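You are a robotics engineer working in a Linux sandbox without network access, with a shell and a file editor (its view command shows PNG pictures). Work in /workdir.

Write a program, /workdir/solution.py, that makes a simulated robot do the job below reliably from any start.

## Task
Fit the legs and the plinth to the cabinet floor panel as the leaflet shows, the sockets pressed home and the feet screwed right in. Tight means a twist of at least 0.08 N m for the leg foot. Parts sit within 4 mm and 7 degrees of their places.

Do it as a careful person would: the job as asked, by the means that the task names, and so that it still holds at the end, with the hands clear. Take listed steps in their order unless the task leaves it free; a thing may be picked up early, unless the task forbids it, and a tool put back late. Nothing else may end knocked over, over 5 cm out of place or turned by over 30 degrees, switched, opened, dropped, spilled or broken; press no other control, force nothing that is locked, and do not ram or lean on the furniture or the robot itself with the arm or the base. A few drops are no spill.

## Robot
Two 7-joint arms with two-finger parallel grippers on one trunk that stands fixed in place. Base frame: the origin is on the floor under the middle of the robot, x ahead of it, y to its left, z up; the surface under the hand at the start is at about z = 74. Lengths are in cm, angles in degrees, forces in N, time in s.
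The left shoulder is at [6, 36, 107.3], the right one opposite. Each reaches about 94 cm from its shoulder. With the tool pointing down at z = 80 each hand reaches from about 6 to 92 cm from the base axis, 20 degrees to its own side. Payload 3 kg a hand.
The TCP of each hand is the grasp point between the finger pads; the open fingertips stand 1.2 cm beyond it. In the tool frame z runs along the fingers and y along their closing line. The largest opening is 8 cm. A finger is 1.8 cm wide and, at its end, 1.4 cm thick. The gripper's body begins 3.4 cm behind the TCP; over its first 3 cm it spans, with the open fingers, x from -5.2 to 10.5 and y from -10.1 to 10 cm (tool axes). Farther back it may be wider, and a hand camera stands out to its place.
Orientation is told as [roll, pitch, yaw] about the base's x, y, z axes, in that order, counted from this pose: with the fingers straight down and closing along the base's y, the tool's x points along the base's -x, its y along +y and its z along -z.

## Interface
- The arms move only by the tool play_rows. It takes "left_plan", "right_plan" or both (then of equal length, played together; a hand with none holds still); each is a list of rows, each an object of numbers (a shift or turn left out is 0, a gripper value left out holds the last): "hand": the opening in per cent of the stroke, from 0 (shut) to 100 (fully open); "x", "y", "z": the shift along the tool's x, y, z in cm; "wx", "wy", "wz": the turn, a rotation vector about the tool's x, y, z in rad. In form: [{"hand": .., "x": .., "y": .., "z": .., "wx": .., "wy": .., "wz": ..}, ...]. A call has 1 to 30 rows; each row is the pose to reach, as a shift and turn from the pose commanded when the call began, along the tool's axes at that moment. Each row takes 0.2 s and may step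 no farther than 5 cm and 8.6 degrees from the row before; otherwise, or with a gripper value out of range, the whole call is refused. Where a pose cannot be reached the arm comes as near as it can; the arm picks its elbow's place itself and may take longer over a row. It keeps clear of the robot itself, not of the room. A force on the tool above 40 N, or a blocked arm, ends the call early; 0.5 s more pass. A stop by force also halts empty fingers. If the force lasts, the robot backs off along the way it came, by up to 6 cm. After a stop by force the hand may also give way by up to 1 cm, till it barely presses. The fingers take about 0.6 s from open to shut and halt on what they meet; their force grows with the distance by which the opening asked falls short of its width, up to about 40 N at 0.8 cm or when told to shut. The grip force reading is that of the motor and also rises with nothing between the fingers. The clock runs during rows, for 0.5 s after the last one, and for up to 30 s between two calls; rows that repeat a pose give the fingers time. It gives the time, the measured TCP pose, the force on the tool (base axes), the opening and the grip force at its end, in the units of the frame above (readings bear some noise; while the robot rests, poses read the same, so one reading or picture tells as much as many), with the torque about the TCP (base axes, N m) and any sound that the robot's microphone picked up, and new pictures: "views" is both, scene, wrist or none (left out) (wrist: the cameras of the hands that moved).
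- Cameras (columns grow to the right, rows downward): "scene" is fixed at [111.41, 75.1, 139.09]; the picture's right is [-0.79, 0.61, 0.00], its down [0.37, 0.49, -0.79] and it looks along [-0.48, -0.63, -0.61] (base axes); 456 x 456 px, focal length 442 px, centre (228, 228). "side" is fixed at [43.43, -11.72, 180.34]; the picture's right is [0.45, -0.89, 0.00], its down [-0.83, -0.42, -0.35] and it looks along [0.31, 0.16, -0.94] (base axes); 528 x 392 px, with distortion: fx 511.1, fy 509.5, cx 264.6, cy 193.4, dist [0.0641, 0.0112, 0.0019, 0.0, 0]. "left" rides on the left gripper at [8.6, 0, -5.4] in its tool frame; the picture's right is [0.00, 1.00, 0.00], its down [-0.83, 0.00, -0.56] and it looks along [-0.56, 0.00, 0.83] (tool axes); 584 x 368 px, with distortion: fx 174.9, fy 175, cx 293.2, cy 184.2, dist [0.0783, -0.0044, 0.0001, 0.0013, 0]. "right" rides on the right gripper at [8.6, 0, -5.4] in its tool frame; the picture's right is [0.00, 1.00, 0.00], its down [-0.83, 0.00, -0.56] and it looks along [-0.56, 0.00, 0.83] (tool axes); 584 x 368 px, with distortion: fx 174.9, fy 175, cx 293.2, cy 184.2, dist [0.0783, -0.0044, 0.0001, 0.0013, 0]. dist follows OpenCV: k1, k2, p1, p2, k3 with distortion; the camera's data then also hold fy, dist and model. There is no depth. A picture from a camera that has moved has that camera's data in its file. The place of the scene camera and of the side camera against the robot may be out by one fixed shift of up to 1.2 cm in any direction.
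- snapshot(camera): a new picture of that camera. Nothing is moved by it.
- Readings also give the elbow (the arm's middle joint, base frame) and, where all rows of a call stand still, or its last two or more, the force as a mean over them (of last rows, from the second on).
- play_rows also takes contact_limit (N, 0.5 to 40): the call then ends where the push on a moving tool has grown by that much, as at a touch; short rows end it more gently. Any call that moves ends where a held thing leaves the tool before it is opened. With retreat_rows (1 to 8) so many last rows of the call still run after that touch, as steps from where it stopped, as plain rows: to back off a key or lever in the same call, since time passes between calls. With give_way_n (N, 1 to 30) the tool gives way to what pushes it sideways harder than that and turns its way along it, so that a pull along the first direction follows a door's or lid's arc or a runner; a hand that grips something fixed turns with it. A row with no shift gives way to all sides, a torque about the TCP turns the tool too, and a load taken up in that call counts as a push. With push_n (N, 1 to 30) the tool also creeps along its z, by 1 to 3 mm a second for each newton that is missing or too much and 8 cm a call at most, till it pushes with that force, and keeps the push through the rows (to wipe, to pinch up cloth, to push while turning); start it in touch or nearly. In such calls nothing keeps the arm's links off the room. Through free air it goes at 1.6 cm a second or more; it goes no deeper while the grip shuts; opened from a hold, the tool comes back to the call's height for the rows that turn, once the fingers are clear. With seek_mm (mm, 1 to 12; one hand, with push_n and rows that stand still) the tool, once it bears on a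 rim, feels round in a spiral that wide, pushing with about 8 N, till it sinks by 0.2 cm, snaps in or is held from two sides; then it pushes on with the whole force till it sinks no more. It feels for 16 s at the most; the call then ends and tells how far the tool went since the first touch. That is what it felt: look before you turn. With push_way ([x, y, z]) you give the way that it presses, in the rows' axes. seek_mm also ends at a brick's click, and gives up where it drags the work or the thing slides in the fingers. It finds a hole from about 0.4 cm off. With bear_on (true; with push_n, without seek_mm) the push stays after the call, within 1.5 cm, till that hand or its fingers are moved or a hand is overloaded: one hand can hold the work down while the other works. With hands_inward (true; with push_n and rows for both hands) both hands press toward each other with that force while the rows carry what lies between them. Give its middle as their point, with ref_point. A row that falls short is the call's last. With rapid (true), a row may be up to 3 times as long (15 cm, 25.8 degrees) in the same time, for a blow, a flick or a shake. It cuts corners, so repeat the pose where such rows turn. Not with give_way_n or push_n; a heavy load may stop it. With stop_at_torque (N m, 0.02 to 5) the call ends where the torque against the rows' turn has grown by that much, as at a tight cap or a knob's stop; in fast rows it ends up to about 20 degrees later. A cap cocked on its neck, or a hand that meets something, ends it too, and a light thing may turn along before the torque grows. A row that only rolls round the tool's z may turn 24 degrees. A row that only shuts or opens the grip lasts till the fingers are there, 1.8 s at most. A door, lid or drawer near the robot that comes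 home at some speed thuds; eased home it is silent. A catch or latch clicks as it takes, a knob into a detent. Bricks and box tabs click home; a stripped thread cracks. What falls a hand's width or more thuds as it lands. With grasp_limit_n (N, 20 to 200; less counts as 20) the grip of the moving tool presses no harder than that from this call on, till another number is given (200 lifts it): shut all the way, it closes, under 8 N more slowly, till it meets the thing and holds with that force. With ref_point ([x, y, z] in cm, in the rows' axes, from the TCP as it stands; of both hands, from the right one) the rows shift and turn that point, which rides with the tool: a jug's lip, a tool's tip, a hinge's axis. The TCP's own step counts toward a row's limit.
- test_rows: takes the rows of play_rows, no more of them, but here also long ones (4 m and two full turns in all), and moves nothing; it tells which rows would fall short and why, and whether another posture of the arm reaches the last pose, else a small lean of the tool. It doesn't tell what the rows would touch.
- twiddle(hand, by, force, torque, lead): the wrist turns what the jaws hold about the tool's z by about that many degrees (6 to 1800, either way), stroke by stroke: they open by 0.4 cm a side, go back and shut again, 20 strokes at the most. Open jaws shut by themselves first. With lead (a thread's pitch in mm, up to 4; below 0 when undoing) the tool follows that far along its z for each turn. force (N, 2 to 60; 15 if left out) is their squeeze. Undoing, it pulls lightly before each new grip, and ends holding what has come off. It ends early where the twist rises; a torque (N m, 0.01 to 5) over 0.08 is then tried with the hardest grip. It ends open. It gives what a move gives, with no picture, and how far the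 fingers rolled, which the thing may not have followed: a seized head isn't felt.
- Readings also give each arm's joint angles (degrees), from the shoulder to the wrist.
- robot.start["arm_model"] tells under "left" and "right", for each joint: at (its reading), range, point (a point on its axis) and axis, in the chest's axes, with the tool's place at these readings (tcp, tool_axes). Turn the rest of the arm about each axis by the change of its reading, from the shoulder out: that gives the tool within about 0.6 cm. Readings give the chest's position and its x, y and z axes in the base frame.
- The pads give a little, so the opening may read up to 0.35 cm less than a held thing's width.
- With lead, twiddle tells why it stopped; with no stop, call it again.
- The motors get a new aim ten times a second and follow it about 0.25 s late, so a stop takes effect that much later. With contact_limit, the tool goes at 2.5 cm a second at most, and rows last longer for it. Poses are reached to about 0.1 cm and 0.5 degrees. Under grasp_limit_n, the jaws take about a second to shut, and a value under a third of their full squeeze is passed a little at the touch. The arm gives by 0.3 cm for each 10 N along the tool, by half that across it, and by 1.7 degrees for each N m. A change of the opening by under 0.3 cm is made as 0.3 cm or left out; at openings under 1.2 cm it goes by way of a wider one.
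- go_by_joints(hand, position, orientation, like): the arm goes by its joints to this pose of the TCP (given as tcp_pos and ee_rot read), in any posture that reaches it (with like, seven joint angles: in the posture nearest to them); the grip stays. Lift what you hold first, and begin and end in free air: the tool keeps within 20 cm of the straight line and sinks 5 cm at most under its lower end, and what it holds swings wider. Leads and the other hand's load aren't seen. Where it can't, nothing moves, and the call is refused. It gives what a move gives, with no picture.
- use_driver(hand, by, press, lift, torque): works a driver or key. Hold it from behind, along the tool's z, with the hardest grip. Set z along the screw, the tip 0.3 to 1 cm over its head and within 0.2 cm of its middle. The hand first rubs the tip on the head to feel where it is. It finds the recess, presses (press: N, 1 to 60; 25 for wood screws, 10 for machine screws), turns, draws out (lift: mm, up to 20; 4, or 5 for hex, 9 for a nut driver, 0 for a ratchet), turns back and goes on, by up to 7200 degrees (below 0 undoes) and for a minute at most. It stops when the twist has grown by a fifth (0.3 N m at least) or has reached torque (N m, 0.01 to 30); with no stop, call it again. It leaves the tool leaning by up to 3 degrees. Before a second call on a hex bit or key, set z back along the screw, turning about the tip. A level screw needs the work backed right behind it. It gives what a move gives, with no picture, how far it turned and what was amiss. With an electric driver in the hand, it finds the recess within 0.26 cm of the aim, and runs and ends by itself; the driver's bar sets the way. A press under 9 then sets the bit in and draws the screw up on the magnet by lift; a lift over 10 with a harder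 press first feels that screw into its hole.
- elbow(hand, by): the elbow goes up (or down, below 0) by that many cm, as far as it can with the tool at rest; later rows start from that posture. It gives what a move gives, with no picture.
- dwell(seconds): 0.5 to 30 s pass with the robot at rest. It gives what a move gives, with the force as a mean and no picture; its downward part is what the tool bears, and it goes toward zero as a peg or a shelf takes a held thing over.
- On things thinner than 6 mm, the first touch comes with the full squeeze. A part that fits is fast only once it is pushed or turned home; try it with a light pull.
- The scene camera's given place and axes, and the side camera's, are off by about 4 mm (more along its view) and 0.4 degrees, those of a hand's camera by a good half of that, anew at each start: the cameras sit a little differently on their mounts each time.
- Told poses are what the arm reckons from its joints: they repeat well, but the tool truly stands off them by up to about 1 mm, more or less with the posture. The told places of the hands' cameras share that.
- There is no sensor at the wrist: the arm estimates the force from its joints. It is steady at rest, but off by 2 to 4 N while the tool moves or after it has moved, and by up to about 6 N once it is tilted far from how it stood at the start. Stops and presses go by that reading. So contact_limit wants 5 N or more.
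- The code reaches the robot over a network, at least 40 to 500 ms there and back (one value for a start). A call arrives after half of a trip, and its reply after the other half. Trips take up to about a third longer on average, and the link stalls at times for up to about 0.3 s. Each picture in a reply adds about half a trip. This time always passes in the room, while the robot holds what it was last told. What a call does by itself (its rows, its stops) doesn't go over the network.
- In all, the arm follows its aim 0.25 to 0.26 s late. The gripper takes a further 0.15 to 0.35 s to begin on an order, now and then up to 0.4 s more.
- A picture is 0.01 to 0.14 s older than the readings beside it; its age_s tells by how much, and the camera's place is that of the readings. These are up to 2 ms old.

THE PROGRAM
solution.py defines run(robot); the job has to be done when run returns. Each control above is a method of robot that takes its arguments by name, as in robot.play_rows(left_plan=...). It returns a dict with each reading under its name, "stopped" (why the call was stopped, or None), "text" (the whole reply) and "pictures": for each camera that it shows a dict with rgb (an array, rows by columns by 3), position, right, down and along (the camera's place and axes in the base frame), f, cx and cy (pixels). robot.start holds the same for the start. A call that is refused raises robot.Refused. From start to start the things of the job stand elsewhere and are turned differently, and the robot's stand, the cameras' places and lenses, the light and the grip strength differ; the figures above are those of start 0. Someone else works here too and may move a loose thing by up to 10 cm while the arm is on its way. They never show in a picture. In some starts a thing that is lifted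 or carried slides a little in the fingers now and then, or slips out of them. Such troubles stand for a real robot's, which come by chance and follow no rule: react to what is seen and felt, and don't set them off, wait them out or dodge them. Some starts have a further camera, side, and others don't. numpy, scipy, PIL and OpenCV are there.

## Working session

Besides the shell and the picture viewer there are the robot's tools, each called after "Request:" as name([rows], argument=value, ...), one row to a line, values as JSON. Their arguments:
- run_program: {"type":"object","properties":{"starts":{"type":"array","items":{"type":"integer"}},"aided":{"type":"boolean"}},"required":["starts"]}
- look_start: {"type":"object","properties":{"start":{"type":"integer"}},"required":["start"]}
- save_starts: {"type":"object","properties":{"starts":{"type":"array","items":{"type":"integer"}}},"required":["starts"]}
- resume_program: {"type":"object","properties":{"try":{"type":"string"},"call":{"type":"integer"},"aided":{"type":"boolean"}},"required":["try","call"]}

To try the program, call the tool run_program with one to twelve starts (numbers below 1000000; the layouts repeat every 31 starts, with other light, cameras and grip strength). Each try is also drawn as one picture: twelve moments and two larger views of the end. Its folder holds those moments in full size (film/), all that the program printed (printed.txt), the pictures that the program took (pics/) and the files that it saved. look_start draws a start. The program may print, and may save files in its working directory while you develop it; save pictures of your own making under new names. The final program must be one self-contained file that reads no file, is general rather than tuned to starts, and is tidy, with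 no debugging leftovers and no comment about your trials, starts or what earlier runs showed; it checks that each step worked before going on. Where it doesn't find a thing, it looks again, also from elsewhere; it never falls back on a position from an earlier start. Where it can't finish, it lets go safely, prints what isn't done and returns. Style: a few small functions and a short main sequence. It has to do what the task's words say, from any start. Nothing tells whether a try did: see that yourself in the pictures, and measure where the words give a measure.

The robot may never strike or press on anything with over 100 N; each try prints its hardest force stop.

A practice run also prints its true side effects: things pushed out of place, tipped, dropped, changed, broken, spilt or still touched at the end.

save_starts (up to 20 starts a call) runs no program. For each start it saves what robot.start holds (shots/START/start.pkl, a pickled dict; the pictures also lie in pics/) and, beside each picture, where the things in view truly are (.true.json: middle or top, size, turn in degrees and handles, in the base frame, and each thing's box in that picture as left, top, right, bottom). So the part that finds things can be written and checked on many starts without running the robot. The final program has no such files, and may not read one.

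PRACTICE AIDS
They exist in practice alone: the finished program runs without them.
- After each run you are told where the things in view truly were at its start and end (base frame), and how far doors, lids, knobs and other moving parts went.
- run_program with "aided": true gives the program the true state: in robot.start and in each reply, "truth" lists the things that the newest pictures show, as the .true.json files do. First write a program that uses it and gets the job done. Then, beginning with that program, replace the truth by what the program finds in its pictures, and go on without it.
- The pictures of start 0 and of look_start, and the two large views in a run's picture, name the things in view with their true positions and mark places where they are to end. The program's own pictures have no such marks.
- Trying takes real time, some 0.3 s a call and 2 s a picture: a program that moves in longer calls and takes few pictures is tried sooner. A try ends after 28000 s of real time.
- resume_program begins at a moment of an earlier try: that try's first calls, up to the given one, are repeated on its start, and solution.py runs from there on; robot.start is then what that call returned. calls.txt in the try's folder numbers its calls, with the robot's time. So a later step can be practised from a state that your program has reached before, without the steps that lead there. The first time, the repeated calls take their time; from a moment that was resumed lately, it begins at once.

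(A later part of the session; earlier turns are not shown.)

```bash
cd /workdir && cat src/c_arm.py src/d_bench.py
```

```text
# ---------------------------------------------------------------- moving

class Upset(Exception):
    """A step did not go as it should."""


class Stuck(Exception):
    """A step cannot be done, and trying again will not help."""


class Arm:
    """One arm, moved to poses of the base frame."""
    STRETCH, HAND_LENGTH, WRIST_OFFSET, STIFFNESS = 71.9, 20.7, 8.8, 24

    def __init__(self, robot, name):
        self.robot, self.name = robot, name
        self.side = 1 if name == 'left' else -1
        self.shoulder = np.add(robot.start['chest position'], robot.start['arm_model'][name]['point'][0])
        self.rest = tool((56, 8 + 61 * self.side, 104))
        self.camera = Camera()
        self.load, self.held = None, None  # the part in the jaws, and its pose in the tool's frame
        self.widths = (0, 0)  # between which the jaws stand while they hold it
        self.sounds = ''
        self.goal, self.mishaps = self.rest, []  # where the hand was last sent, and where steps went wrong
        self.note(robot.start)

    def note(self, reply):
        """Take in the readings of a reply."""
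        self.reply = reply
        self.pose = frame(reply[f'{self.name}_tcp_pos'])
        self.pose[:3, :3] = Rotation.from_euler('xyz', reply[f'{self.name}_ee_rot'], degrees=True).as_matrix()
        self.pose = self.pose @ FINGERS_DOWN
        self.width = reply[f'{self.name}_gripper_width']
        self.force = np.array(reply[f'{self.name}_ft_force'])
        self.wound = abs(reply[f'{self.name}_joint angles'][2]) > 75  # the elbow has drifted far aside
        self.sounds += str(reply.get('heard', ''))

    def bearing(self, at):
        return np.degrees(np.arctan2(*(at - self.shoulder)[1::-1]))

    def slack(self, pose):
        """How much farther the arm could stretch at this pose."""
        wrist = place(pose, -self.HAND_LENGTH * UP) - self.shoulder
        along = wrist @ pose[:3, 2]
        return self.STRETCH - np.hypot(along, np.sqrt(wrist @ wrist - along ** 2) - self.WRIST_OFFSET)

    def leant(self, pose):
        """The pose, with the wrist leant back toward the shoulder if it is out of reach."""
        back = np.radians(2) * unit(np.cross(UP, self.shoulder - pose[:3, 3]))
        for _ in range(15):
            if self.slack(pose) < 0.3:
                pose = nudged(pose, np.r_[0, 0, 0, back], pose[:3, 3])
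        return pose

    def split(self, pose):
        """A pose as place, lean (a rotation vector) and the wrist's roll from its mid-range."""
        swing = unit(np.cross(-UP, pose[:3, 2])) * np.degrees(np.arccos(np.clip(-pose[2, 2], -1, 1)))
        level = Rotation.from_rotvec(-swing, degrees=True).as_matrix() @ (pose @ FINGERS_DOWN)[:3, :3]
        return np.r_[pose[:3, 3], swing[:2], wrap(heading(level) - self.bearing(pose[:3, 3]) + 45 * self.side)]

    def join(self, six):
        pose = tool(six[:3], six[5] + self.bearing(six[:3]) - 45 * self.side)
        return nudged(pose, np.radians([0, 0, 0, six[3], six[4], 0]), six[:3])

    def way(self, start, goals, step=4.5):
        """Poses from the start through the goals, in steps short enough for a row."""
        poses = []
        for a, b in itertools.pairwise(map(self.split, [start, *goals])):
            count, excess = norm((b - a)[:3]) / step, np.inf
            while excess > 1:
                stretch = [self.join(six) for six in np.linspace(a, b, int(count) + 2)]
                excess = max(angle_between(*pair) for pair in itertools.pairwise(stretch)) / 7.5
                count = (int(count) + 1) * excess
            poses += stretch[1:]
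        return poses

    def rows(self, poses, width=None):
        rows = []
        for pose in poses:
            change = inv(self.pose) @ pose
            numbers = np.r_[change[:3, 3], Rotation.from_matrix(change[:3, :3]).as_rotvec()]
            rows.append(dict(zip(('x', 'y', 'z', 'wx', 'wy', 'wz'), numbers.tolist())))
            if width is not None:
                rows[-1]['hand'] = min(100.0, width / 0.08)
        return {f'{self.name}_plan': rows}

    def play(self, poses, width=None, **options):
        """Play one call of rows; false if it ended early."""
        self.note(self.robot.play_rows(**self.rows(poses, width), **options))
        return not self.reply['stopped'] and not any('out of reach' in key for key in self.reply)

    def go(self, *goals, step=4.5, **options):
        poses, self.goal = self.way(self.pose, goals, step), goals[-1]
        return all(self.play(poses[i:i + 20], **options) for i in range(0, len(poses), 20))

    def must_go(self, *goals, **options):
        if not self.go(*goals, **options):
            why = str(self.reply['stopped'] or 'out of reach').split(';')[0]
            raise Upset(f'the {self.name} hand did not get there: {why}')

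    def unwind(self):
        """At the resting place, bring the elbow back over the line from shoulder to hand."""
        self.note(self.robot.go_by_joints(hand=self.name, position=self.rest[:3, 3].tolist(), orientation=[0, 0, 0],
                                          like=[-25, 10, 0, 120, 0, 55, -25]))

    def over(self, pose):
        return self.pose[2, 3] - pose[2, 3]

    def lower(self, goal):
        """Go down slowly till something is touched twice at one height; gives how far short that is."""
        for _ in range(6):
            before = self.pose
            if self.go(goal, step=0.4, contact_limit=8) or self.over(before) > -0.12:
                break
        return self.over(goal)

    def press(self, force, poses=(), **options):
        """Bear straight down with a force, standing still or while going through the poses."""
        self.play(poses or [self.pose] * 10, push_n=force, push_way=(-self.pose[2, :3]).tolist(), **options)

    def ease(self):
        """Take the push off the tool."""
        for _ in range(2):
            if self.force[2] > 4:
                self.go(raised(self.pose, self.force[2] / self.STIFFNESS))

    def holds(self):
        return self.widths[0] < self.width < self.widths[1]

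    def grip(self, width):
        self.play([self.pose] * 2, width)

    def screw(self):
        """Turn a foot in by some strokes; true once it is tight."""
        self.note(self.robot.twiddle(hand=self.name, by=900, force=15, lead=4, torque=0.2))
        return 'torque asked' in str(self.reply['stopped'])

    def look(self):
        return View(self.robot.snapshot(camera=self.name)['pictures'][self.name], self.camera)

    def fingers(self):
        return [('finger', self.pose @ frame(yaw=yaw) @ frame((0, self.width / 2, 0))) for yaw in (0, 180)]


def hand_points(opening):
    """Points on the fingers, the gripper's body, its camera and the wrist, in the tool's frame."""
    fingers = [(x, side * (opening / 2 + out * (1.4 + 0.33 * (1.2 - z))), z) for x in (-0.9, 0, 0.9)
               for side in (1, -1) for out in (0, 0.5, 1) for z in (1.2, 0, -1.2, -2.4)]
    body = [(side * x, y, z) for x, z in ((0.7, -3.4), (2.2, -3.4), (2.7, -6.5), (3.2, -10))
            for side in (1, -1) for y in np.linspace(-10.3, 10.3, 15)]
    profile = (-5.2, -8.5), (-5.2, -4), (-3.7, -4), (4, -7), (5.5, -6.3), (7, -4.8), (8.9, -3.5), (10.5, -5.6), (9, -7.5)
    camera = [(x, y, z) for x, z in profile for y in (-1.8, 0, 1.8)]
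    wrist = [(r * np.cos(a) - off, r * np.sin(a) + off, z) for a in np.arange(0, 6.2, 0.3)
             for r, off, z in ((4.8, 0, -10.5), (4, 3.4, -11.5), (7, 0, -17), (7, 0, -22), (7, 0, -26))]
    return np.array(fingers + body + camera + wrist)
# ---------------------------------------------------------------- the bench

ROUNDS = ((72, 32, 105), (68, 24, 108), (76, 40, 104))  # where to look from: ahead, beside the panel, height


class Part:
    """A part: loose, with its pose in the base frame, or on a leg, with its pose on the panel."""

    def __init__(self, kind, pose, leg=None):
        self.kind, self.pose, self.leg = kind, pose, leg
        self.handled = False  # a hand has been at it since it was last seen
        self.done = False


class Bench:
    """The two arms and all that is known of the things before them."""
    MAP = Grid(0.3, [TRAY_TOP])

    def __init__(self, robot):
        self.arms = [Arm(robot, 'left'), Arm(robot, 'right')]
        self.panel = None
        self.parts = []
        self.ground = np.full(self.MAP.points.shape[:2], TRAY_TOP, np.float32)
        self.table = np.zeros(self.ground.shape, bool)  # where parts can lie

    def where(self, part):
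        return part.pose if part.leg is None else self.panel @ part.pose

    def fitted(self, kind, leg):
        return next((part for part in self.parts if (part.kind, part.leg) == (kind, leg)), None)

    def vacant(self, kind):
        return [leg for leg in KINDS[kind].legs if not self.fitted(kind, leg)]

    def loose(self, kind):
        """The loose parts of a kind; if some lie on the panel, where they are in the way, only those."""
        loose = [part for part in self.parts if (part.kind, part.leg) == (kind, None)]
        return [part for part in loose if over_panel(self.panel, part.pose[:3, 3])] or loose

    def things(self, *without):
        """Kind and pose of the parts that are not in a hand."""
        without += tuple(arm.load for arm in self.arms)
        return [(part.kind, self.where(part)) for part in self.parts if part not in without]

    def heights(self, margin, *without):
        """A map of the highest thing within a margin of each cell."""
        panel = [] if self.panel is None else [('panel', self.panel)]
        return self.MAP.heights(self.things(*without) + panel, margin, self.ground)

    def floor(self):
        """A map of the surfaces that parts can lie on; inf elsewhere."""
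        return np.where(self.table, self.MAP.heights([('panel', self.panel)], 0, self.ground), np.inf)

    def clearance(self, heights, pose, points):
        """How far the points, held at the pose, stay above a map of heights."""
        points = place(pose, points)
        return (points[:, 2] - heights[self.MAP.cells(points)]).min()

    def free_spots(self, part):
        """Level places with room for a part, one about the panel and one before each arm."""
        floor, room = self.heights(0, part), 0
        for level in (TABLE, PANEL_TOP, TRAY_TOP)[:2 if part.kind == 'tube' else 3]:  # a tray's holes would tip a tube
            flat = np.pad((abs(floor - level) < 0.1) & self.table, 1)
            room += ndimage.distance_transform_edt(flat, self.MAP.size)[1:-1, 1:-1].clip(max=12)
        free = room > (7.5 if part.kind == 'tube' else 4.5)
        spots = np.c_[self.MAP.points[free][:, 0, :2], floor[free]]
        aims = [self.panel[:3, 3]] + [arm.shoulder + (58, 0, -30) for arm in self.arms]
        return [spots[(norm(spots - aim, axis=1) - 2 * room[free]).argmin()] for aim in aims if free.any()]

    def travel(self, arm, goal, width=None):
        """Take a hand and its load up, over all that is in the way, and down to the goal."""
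        points, heights = hand_points(8), self.heights(1.5)
        if arm.load:
            points = np.vstack([points, place(arm.held, points_of(arm.load.kind))])
        level = max(pose[2, 3] - self.clearance(heights, pose, points) + 3 for pose in arm.way(arm.pose, [goal], 1.5))
        up, over = (arm.leant(raised(pose, max(level - pose[2, 3], 0))) for pose in (arm.pose, goal))
        if norm((goal - arm.pose)[:2, 3]) > 1 or angle_between(goal, arm.pose) > 3 or level < goal[2, 3]:
            arm.must_go(up, over, width=width)
        if level > goal[2, 3]:
            arm.must_go(goal, step=1.2, width=width)

    def park(self, arm):
        if norm(arm.pose - arm.rest) > 0.5:
            self.travel(arm, arm.rest, width=8)
            arm.unwind()

    def make_way(self, arm):
        """Get an arm ready for work, with the other one out of its way."""
        for other in self.arms:
            if other is not arm or arm.wound:
                self.park(other)

    def look_from(self, arm, at, yaw):
        """Take a picture from a place, or from as near to it as the arm gets."""
        pose = tool(at, yaw)
        while arm.slack(pose) < 1:
            pose = shifted(pose, unit(arm.shoulder - pose[:3, 3]) * (1, 1, 0))
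        self.make_way(arm)
        with contextlib.suppress(Upset):
            self.travel(arm, arm.leant(raised(pose, max(3 - self.clearance(self.heights(1.5), pose, hand_points(8)), 0))))
        return arm.look()

    def look_across(self, arm, pose):
        """A picture of a place of work with the hand turned by a quarter: one picture alone ranges poorly."""
        yaw = heading(pose @ FINGERS_DOWN) - np.copysign(90, arm.split(pose)[5])
        return self.look_from(arm, (*pose[:2, 3], SAFE_LEVEL + 2), yaw)

    def look_round(self, x, aside, height):
        """Pictures of the bench left and right of the panel, each from four sides."""
        return [self.look_from(arm, (x + ahead, self.panel[1, 3] + (aside + out) * arm.side, height), yaw * arm.side)
                for arm in self.arms for ahead, out, yaw in ((0, -13, 60), (0, 2, 0), (2, 14, -65), (8, 2, -175))]

    def look_closely(self, at):
        """Pictures of a spot from close by, from four sides."""
        arm = min(self.arms, key=lambda arm: norm(arm.shoulder - at))
        return [self.look_from(arm, at + 9 * UP, yaw * arm.side) for yaw in (90, 0, -90, -175)]

    def find_panel(self):
        """Find the bare panel, and set up both hand cameras on its holes. Gives the pictures."""
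        left = self.arms[0]
        views = []
        for x, y in ((70, 14), (76, 0), (70, 30), (62, 10)):
            views.append(self.look_from(left, (x, y, 106), 0))
            self.panel, score = spot_panel(views)
            if score > 0.75:
                break
        else:
            self.panel = None
            raise Upset('the panel was not found')
        for arm in self.arms:
            for x, y, z, yaw in ((-3, 2, 17, 70), (-3, 4, 20, 0), (-3, 7, 17, -75), (-6, 2, 17, -170)):
                views.append(self.look_from(arm, place(self.panel, np.array([x, y * arm.side, z])), yaw * arm.side))
        self.panel = spot_panel(views)[0]
        views += self.look_round(*ROUNDS[0])
        rough, self.panel = self.panel, None
        for x, y in ((0, 0), (0, 1.3), (0, -1.3), (1.3, 0), (-1.3, 0)):
            panel, quality = calibrate(views, shifted(rough, (x, y, 0)))
            if quality > 0.7:
                self.panel = panel
                return views
        raise Upset("the panel's holes were not made out")

    def follow_panel(self, views, hiding=()):
        """Refine the panel's pose by its holes and sockets; gives how well they were met."""
        def measure(panel, reach):
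            standing = [(part.kind, panel @ part.pose) for part in self.parts if part.leg is not None]
            return [edges(view, 'socket' if self.fitted('socket', leg) else 'holes', at, reach,
                          [other for other in standing if norm(other[1] - at) > 0.1] + list(hiding), ground=PANEL_TOP)
                    for view in views for leg in range(4) for at in [panel @ seat('socket', leg, 0)]]

        def swung(turn, x, y):
            start = self.panel @ frame((x, y, 0), turn) @ frame((-x, -y, 0))
            return fit(measure, start, (0.5, 0.5, 0.01, 0, 0, 2))
        panel, quality = swung(0, 0, 0)
        if quality < 0.75:  # work on a leg may have swung the panel round it
            other = max((swung(turn, *leg) for turn in (3, -3, 6, -6) for leg in LEGS), key=lambda found: found[1])
            panel, quality = other if other[1] > 0.83 else (panel, quality)
        if quality > 0.5:
            self.panel = panel
        return quality

    def refind_panel(self, arm, fewest=2):
        """Find the panel again after it has moved. Gives the pictures."""
        views = []
        for x, y, yaw in ((-2, 2, 0), (2, 6, -75), (4, 0, -170), (0, -4, 70)):
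            views.append(self.look_from(arm, self.panel[:3, 3] + (x, y * arm.side, 28), yaw * arm.side))
            panel, score = spot_panel(views)
            if len(views) >= fewest and score > 0.6:
                before, self.panel = self.panel, panel
                if self.follow_panel(views) > 0.6:
                    return views
                self.panel = before
        raise Upset('the panel was not found again')

    def sight(self, part, view, earlier):
        """Refine where a part stands; gives how far that is from where it was thought to be."""
        views = [view, *earlier]
        if part.leg is not None and self.follow_panel(views) < 0.4:
            raise Upset('the panel is not where it was')
        before = self.where(part)
        if part.leg is None:
            pose, quality = best_fit(views, part.kind, before, self.things(part), (1, 1, 0.02, 0.1, 0.1, 8))
        else:
            pose, quality = fit_part(views, part.kind, before, self.things(part), FIXED)
        if quality < 0.45 or part.kind == 'tube' and fit_part([view], 'tube', pose, self.things(part), FIXED)[1] < 0.5:
            raise Upset(f'a {part.kind} is not where it was')
        part.pose = pose if part.leg is None else inv(self.panel) @ pose
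        return norm((pose - before)[:3, 3])

    def tube_top_offset(self, view, leg, hiding):
        """How far the top of a fitted tube stands off the axis of its leg."""
        tube = self.fitted('tube', leg)
        if not tube:
            return np.zeros(3)
        pose, others = self.where(tube), self.things(tube) + hiding
        leaning, quality = fit(lambda at, reach: [edges(view, 'tube', at, reach, others)],
                               pose, (0.03, 0.03, 0.01, 1.5, 1.5, 0), reaches=(0.4, 0.4, 0.2, 0.2))
        return (place(leaning, 11.6 * UP) - place(pose, 11.6 * UP)) * (1, 1, 0) * (quality > 0.5)

    def sits(self, part, views):
        """How well the pictures show a part where it should be."""
        pose, quality = fit_part(views, part.kind, self.where(part), self.things(part), FIXED)
        return quality * (norm((pose - self.where(part))[:3, 3]) < 0.45)

    def inspect(self, arm, part):
        """See whether a part sits in its place on the panel, if need be from several sides."""
        view = arm.look()
        if self.follow_panel([view]) > 0.45 and self.sits(part, [view]) > 0.5:
            return True
        return self.sits(part, self.refind_panel(arm)) > 0.45

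    def still_there(self, part, views):
        """Whether a part is where it was. One that was seen fitted is, unless pictures see through its place."""
        if part.leg is None:
            return not part.handled and self.sits(part, views) > 0.55
        spot = middle(part.kind, self.where(part)) + UP * (part.kind == 'foot')
        if part.handled:
            return self.sits(part, views + self.look_closely(spot)) > 0.5
        return self.sits(part, views) > 0.4 or sum(view.bare(spot, self.panel) for view in views) < 2

    def askew(self, clip, views):
        """Whether a fitted clip has swung round on its tube."""
        poses = [self.where(clip) @ frame(yaw=yaw) for yaw in range(0, 360, 15)]
        scores = [fit_part(views, 'clip', pose, self.things(clip), FIXED)[1] for pose in poses]
        return max(scores) > scores[0] + 0.07

    def plinth_offset(self, arm, plinth):
        """How far the fitted plinth stands off the panel's middle, seen from behind with both ends in sight."""
        views = [self.look_from(arm, place(self.panel, np.array([x, 0, 23])), heading(self.panel)) for x in (5, 9)]
        if self.follow_panel(views) < 0.6:
            raise Upset('the panel is not where it was')
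        pose, quality = fit_part(views, 'plinth', self.where(plinth), self.things(plinth), (0.1, 1, 0.05, 0.1, 0.1, 1))
        if quality < 0.45:
            raise Upset('the plinth is not where it was')
        return (inv(self.panel) @ pose)[1, 3]

    def missing(self):
        return sum(len(spec.legs) for spec in KINDS.values()) - len(self.parts)

    def undone(self):
        """What is left to do, in words."""
        done = Counter(part.kind for part in self.parts if part.done)
        return ', '.join(f'{left} x {kind}' for kind, spec in KINDS.items() if (left := len(spec.legs) - done[kind]))

    def add(self, found):
        """List new parts. One that seems to stand nearly upright, a little off the surface, stands on it."""
        for kind, pose in found:
            level = self.floor()[self.MAP.cells(pose[None, :3, 3])][0]
            flat = pose[2, 2] > 0.975 and abs(pose[2, 3] - level) < 0.7
            self.parts.append(Part(kind, frame((*pose[:2, 3], level), heading(pose)) if flat else pose))

    def search(self, views):
        """List the parts that are missing: many as they were laid out, the last two however they lie."""
        def find(pictures, stances, least=0.5):
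            return find_parts(pictures, self.panel, self.floor(), stances, self.things(), least)
        if self.missing() > 2:
            self.add(find(views, LAID_OUT))
        if self.missing() in (1, 2):
            count = len(self.parts)
            self.add(find(views, LAID_OUT + FALLEN, 0.3))
            close = [view for part in self.parts[count:] for view in self.look_closely(middle(part.kind, part.pose))]
            del self.parts[count:]
            found = find(views + close, LAID_OUT + FALLEN, 0.4) if close else []
            self.add([(kind, any_way_round(views + close, kind, pose, self.things())) for kind, pose in found])

    def take_stock(self):
        """Find the panel and all parts, looking again from elsewhere for those that are missing."""
        if self.panel is None:
            views = self.find_panel()
        else:
            views = self.refind_panel(self.arms[0], 4) + self.look_round(*ROUNDS[0])
        self.map_ground(views)
        self.parts = [part for part in self.parts if self.still_there(part, views)]
        for part in self.parts:
            part.handled = False
            if part.leg is not None and part.kind not in ('foot', 'plinth'):
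                part.done = part.kind != 'clip' or not self.askew(part, views)
        self.search(views)
        for place_to_look in ROUNDS[1:]:
            if self.missing():
                self.search(self.look_round(*place_to_look))

    def map_ground(self, views):
        """Map the table, the trays on it, and the slope of whatever stands behind them."""
        cells = self.MAP.points[..., 0, :]
        blue, low_blue = np.array([[view.sample(view.blue / (view.light + 0.4), at) for view in views]
                                   for at in (cells, cells + (TABLE - TRAY_TOP) * UP)])
        top = (low_blue > 0.13).any(0)
        seen_past = (blue > -0.1) & [view.bare(cells, self.panel) for view in views]
        trays = patches(((blue < -0.2).sum(0) > 2) & ~seen_past.any(0), rectangle_round)
        behind = ~top & ~trays & ~over_panel(self.panel, cells) & (cells[..., 0] > 85)
        slope = 1.8 * self.MAP.size * ndimage.binary_opening(behind, np.ones((15, 45))).cumsum(0)
        self.ground = np.float32(np.where(trays, TRAY_TOP, TABLE + slope))
        self.table = patches(top, cv2.convexHull) & (trays | (slope == 0))
```

```bash
cd /workdir && cat src/e_plan.py
```

```text
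# ---------------------------------------------------------------- planning

HOVER = 6  # height over a grip from which the hand takes a look
ROOM = 1.1  # how much wider than a part the jaws open
TUBE_GRIP = 9.3 * UP  # where a lying tube is taken to stand it up
Move = namedtuple('Move', 'cost arm part grasp leg')


def grasps(kind):
    """The ways to hold a part for fitting: tool poses in its frame, each with what speaks against it."""
    spec = KINDS[kind]
    yaws = {'clip': (90, -90), 'plinth': (90, -90), 'socket': range(0, 360, 30)}.get(kind, range(0, 360, 15))
    spots = {'clip': [(0.86, 0)], 'plinth': [(0, 0), (0, 2), (0, 4)]}.get(kind, [(0, 0)])
    backs = {'socket': (0, 0.4, 0.8), 'foot': (0, 0.4, 0.8), 'clip': (0, 0.3)}.get(kind, [0])
    for tilt in sorted({sign * tilt for tilt in spec.tilts for sign in (1, -1)}):
        height = spec.tips + 1.2 * np.cos(np.radians(tilt)) + 0.9 * abs(np.sin(np.radians(tilt)))
        for yaw, (x, y), back in itertools.product(yaws, spots, backs):
            on_corners = kind == 'socket' and yaw % 60 > 0
            yield tool((x, y, height), yaw, tilt) @ frame(-back * UP), y / 3 + on_corners + 4 * back


def pinches(part):
    """The ways to merely pick a part up as it lies: tool poses in its frame, their cost and their width."""
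    points = points_of(part.kind)
    spots = [TUBE_GRIP, 6 * UP, 3 * UP, UP] if part.kind == 'tube' else [points.mean(0)]
    for spot, yaw, tilt, back in itertools.product(spots, range(0, 360, 10), range(-50, 51, 10), np.arange(0, 3, 0.5)):
        grasp = inv(part.pose) @ tool(place(part.pose, spot), yaw, tilt) @ frame(-back * UP)
        _, across, along = place(inv(grasp), points).T
        line, width = abs(grasp[:3, 1]), 2 * abs(across).max()
        askew = line[2] + line[:2].min() * (part.kind in ('socket', 'clip'))
        if -3.2 < along.min() < 0.5 and width < (4.6 if part.kind == 'tube' else 7.4):
            yield grasp, 15 * askew + 4 * max(back, back ** 2), np.ceil(2 * width) / 2


def rater(bench, arm, width, rise, without):
    """A function that tells how awkward a pose of the hand is: inf if out of reach or obstructed."""
    points, near, far = hand_points(width + ROOM), bench.heights(0.3, *without), bench.heights(1.8, *without)

    def rate(pose):
        if pose[2, 2] > -np.cos(np.radians(55)) or bench.clearance(near, pose, points) < 0.05:
            return np.inf
        slack, roll = min(arm.slack(pose), arm.slack(raised(pose, rise))), arm.split(pose)[5]
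        if slack < 0.1 or abs(roll) > 161:
            return np.inf
        strain = max(1.5 - slack, 0) + max(abs(roll) - 145, 0) / 10 + 5 * (lean(pose) > 33 and abs(roll) > 90)
        failed = sum(norm((pose - bad)[:2, 3]) < 5 and angle_between(pose, bad) < 25 for bad in arm.mishaps)
        return ((lean(pose) / 20) ** 2 + ((roll - 45 * arm.side) / 150) ** 2 + strain + 3 * failed
                + (bench.clearance(far, pose, points) < 0))
    return rate


def seat_rater(bench, arm, kind, leg, *gone):
    """A function that gives, for a grasp, the cost and the turn of the best way onto a leg."""
    spec = KINDS[kind]
    below = [part for part in bench.parts if part.leg == leg and kind != 'plinth']
    rate = rater(bench, arm, spec.grip[1], spec.entry - spec.release + spec.hover, [*below, *gone])
    seats = {turn: bench.panel @ seat(kind, leg, spec.release) @ frame(yaw=turn) for turn in range(0, 360, spec.period)}
    known = {}

    def cost(pose):
        key = pose.round(2).tobytes()
        return known[key] if key in known else known.setdefault(key, rate(pose))
    return lambda grasp: min((cost(at @ grasp), turn) for turn, at in seats.items())


def direct_move(bench, kind, leg, sources, *gone):
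    """The easiest way for one arm to bring one of the sources to a leg."""
    moves, options = [Move(np.inf, None, None, None, leg)], list(grasps(kind))
    for arm in bench.arms:
        at_seat = seat_rater(bench, arm, kind, leg, *gone)
        for part in sources:
            below = [other for other in bench.parts if other.leg == part.leg and other.leg is not None]
            rate, pose = rater(bench, arm, KINDS[kind].grip[1], HOVER, [part, *below, *gone]), bench.where(part)
            costs = ((grasp, cost + rate(pose @ grasp)) for grasp, cost in options)
            moves += [Move(cost + at_seat(grasp)[0], arm, part, grasp, leg) for grasp, cost in costs if cost < np.inf]
    return min(moves, key=lambda move: move.cost)


def next_move(bench, kind):
    """The next move toward filling a leg: straight there, or first onto a later leg for the other arm."""
    leg, *stops = bench.vacant(kind)
    relay, loose = kind in ('tube', 'foot'), bench.loose(kind)
    waiting = [part for part in bench.parts if part.kind == kind and part.leg is not None and part.leg > leg]
    best = direct_move(bench, kind, leg, loose + waiting * relay)
    for stop in stops if relay and best.cost > 2.5 else ():
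        first = direct_move(bench, kind, stop, loose)
        stand_in = Part(kind, seat(kind, stop, KINDS[kind].release), stop)
        cost = first.cost + direct_move(bench, kind, leg, [stand_in]).cost + 2
        best = min(best, first._replace(cost=cost), key=lambda move: move.cost)
    return best


def set_down_spots(bench, part):
    """Free spots for a part, each with the cost of going on from there. On the panel it is in the way."""
    def onward(spot):
        stand_in = Part(part.kind, frame(spot, heading(bench.panel)))
        return min(direct_move(bench, part.kind, bench.vacant(part.kind)[0], [stand_in], part).cost, 9)
    return [(spot, onward(spot) + 4 * over_panel(bench.panel, spot)) for spot in bench.free_spots(part)]


def landing(part, grasp, spots, rate):
    """The cost and the pose of the best way to set a held part down, as upright as may be.

    A tube is either stood up or laid flat, turned so that it can be stood up the next time.
    """
    def later(pose):
        if part.kind == 'tube' and pose[2, 2] < 0.7:
            return rate(tool(place(pose, TUBE_GRIP), heading(pose @ frame(pitch=-90)), -42))
        return abs(heading(pose)) / 45 if part.kind == 'clip' else 2 * pose[0, 2]
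    options, upright = [(np.inf, None)], np.degrees(np.arctan2(-grasp[2, 0], -grasp[2, 2]))
    for tilt in (upright, upright + 90, upright - 90) if part.kind == 'tube' else range(-50, 51, 10):
        lying = tool((0, 0, 0), 0, tilt) @ inv(grasp)
        lying = shifted(lying, [*-middle(part.kind, lying)[:2], -corners_of(part.kind, lying)[:, 2].min()])
        over = np.degrees(np.arccos(np.clip(lying[2, 2], -1, 1)))
        for (spot, onward), yaw in itertools.product(spots, range(0, 360, 30)):
            pose = frame(spot, yaw) @ lying
            options.append((rate(pose @ grasp) + (over / 15) ** 2 + later(pose) + onward, pose))
    return min(options, key=lambda option: option[0])


def turning_move(bench, part, *gone):
    """The best way to pinch a part that lies badly and to set it down better, if there is one."""
    moves, spots = [], set_down_spots(bench, part)
    for arm in bench.arms:
        rate = functools.cache(functools.partial(rater, bench, arm, rise=HOVER, without=[part, *gone]))
        options = [(cost + rate(width)(part.pose @ grasp), grasp, width) for grasp, cost, width in pinches(part)]
        for cost, grasp, width in sorted(options, key=lambda option: option[0])[:100]:
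            if cost < np.inf:
                more, pose = landing(part, grasp, spots, rate(width))
                moves.append((cost + more, arm, grasp, (0.5, width), pose))
    cost, *move = min(moves, key=lambda move: move[0], default=[np.inf])
    return move if cost < np.inf else None


def upright_grasp(bench, part, options):
    """The arm and the grasp, out of the options, that suit a part on a leg best."""
    rated = []
    for arm in bench.arms:
        rate = rater(bench, arm, KINDS[part.kind].grip[1], 4, [other for other in bench.parts if other.leg == part.leg])
        for grasp in options:
            pose = bench.where(part) @ grasp
            rated.append((rate(pose) + abs(arm.split(pose)[5]) / 60, arm, grasp))
    cost, arm, grasp = min(rated, key=lambda option: option[0])
    if cost == np.inf:
        raise Upset(f'no hand gets at a fitted {part.kind}')
    return arm, grasp


def pull_needed(bench):
    """The shift toward the robot that the panel needs for upright hands to reach all of the work."""
    spots = [seat('foot', leg, 21) for leg in range(4)] + [seat('plinth', 0, 18)]

    def slack(pull):
        poses = [shifted(bench.panel, (-pull, 0, 0)) @ spot @ FINGERS_DOWN for spot in spots]
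        return min(max(arm.slack(pose) for arm in bench.arms) for pose in poses)
    return -next((pull for pull in np.arange(0, 15, 0.25) if slack(pull) > (1.5 if pull < 4.5 else 0.8)), 0), 0, 0


def room_needed(bench, part):
    """The shift that takes the panel away from a part wedged beside it, as far as the table is free."""
    x, y, _ = place(inv(bench.panel), middle(part.kind, part.pose))
    wedged = abs(x) < PANEL_HALF[0] + 2 and -0.5 < abs(y) - PANEL_HALF[1] < 4.2
    loose = [(other.kind, other.pose) for other in bench.parts if other.leg is None]
    heights = bench.MAP.heights(loose, 0.3, bench.ground)
    far_side = points_of('panel')[points_of('panel')[:, 1] * np.sign(y) < -11]
    shifts = np.outer(np.arange(0, 4.6, 0.25) * wedged, -np.sign(y) * bench.panel[:3, 1])
    free = itertools.takewhile(lambda by: bench.clearance(heights, shifted(bench.panel, by), far_side) > -0.1, shifts)
    return max(free, key=norm, default=shifts[0])
```

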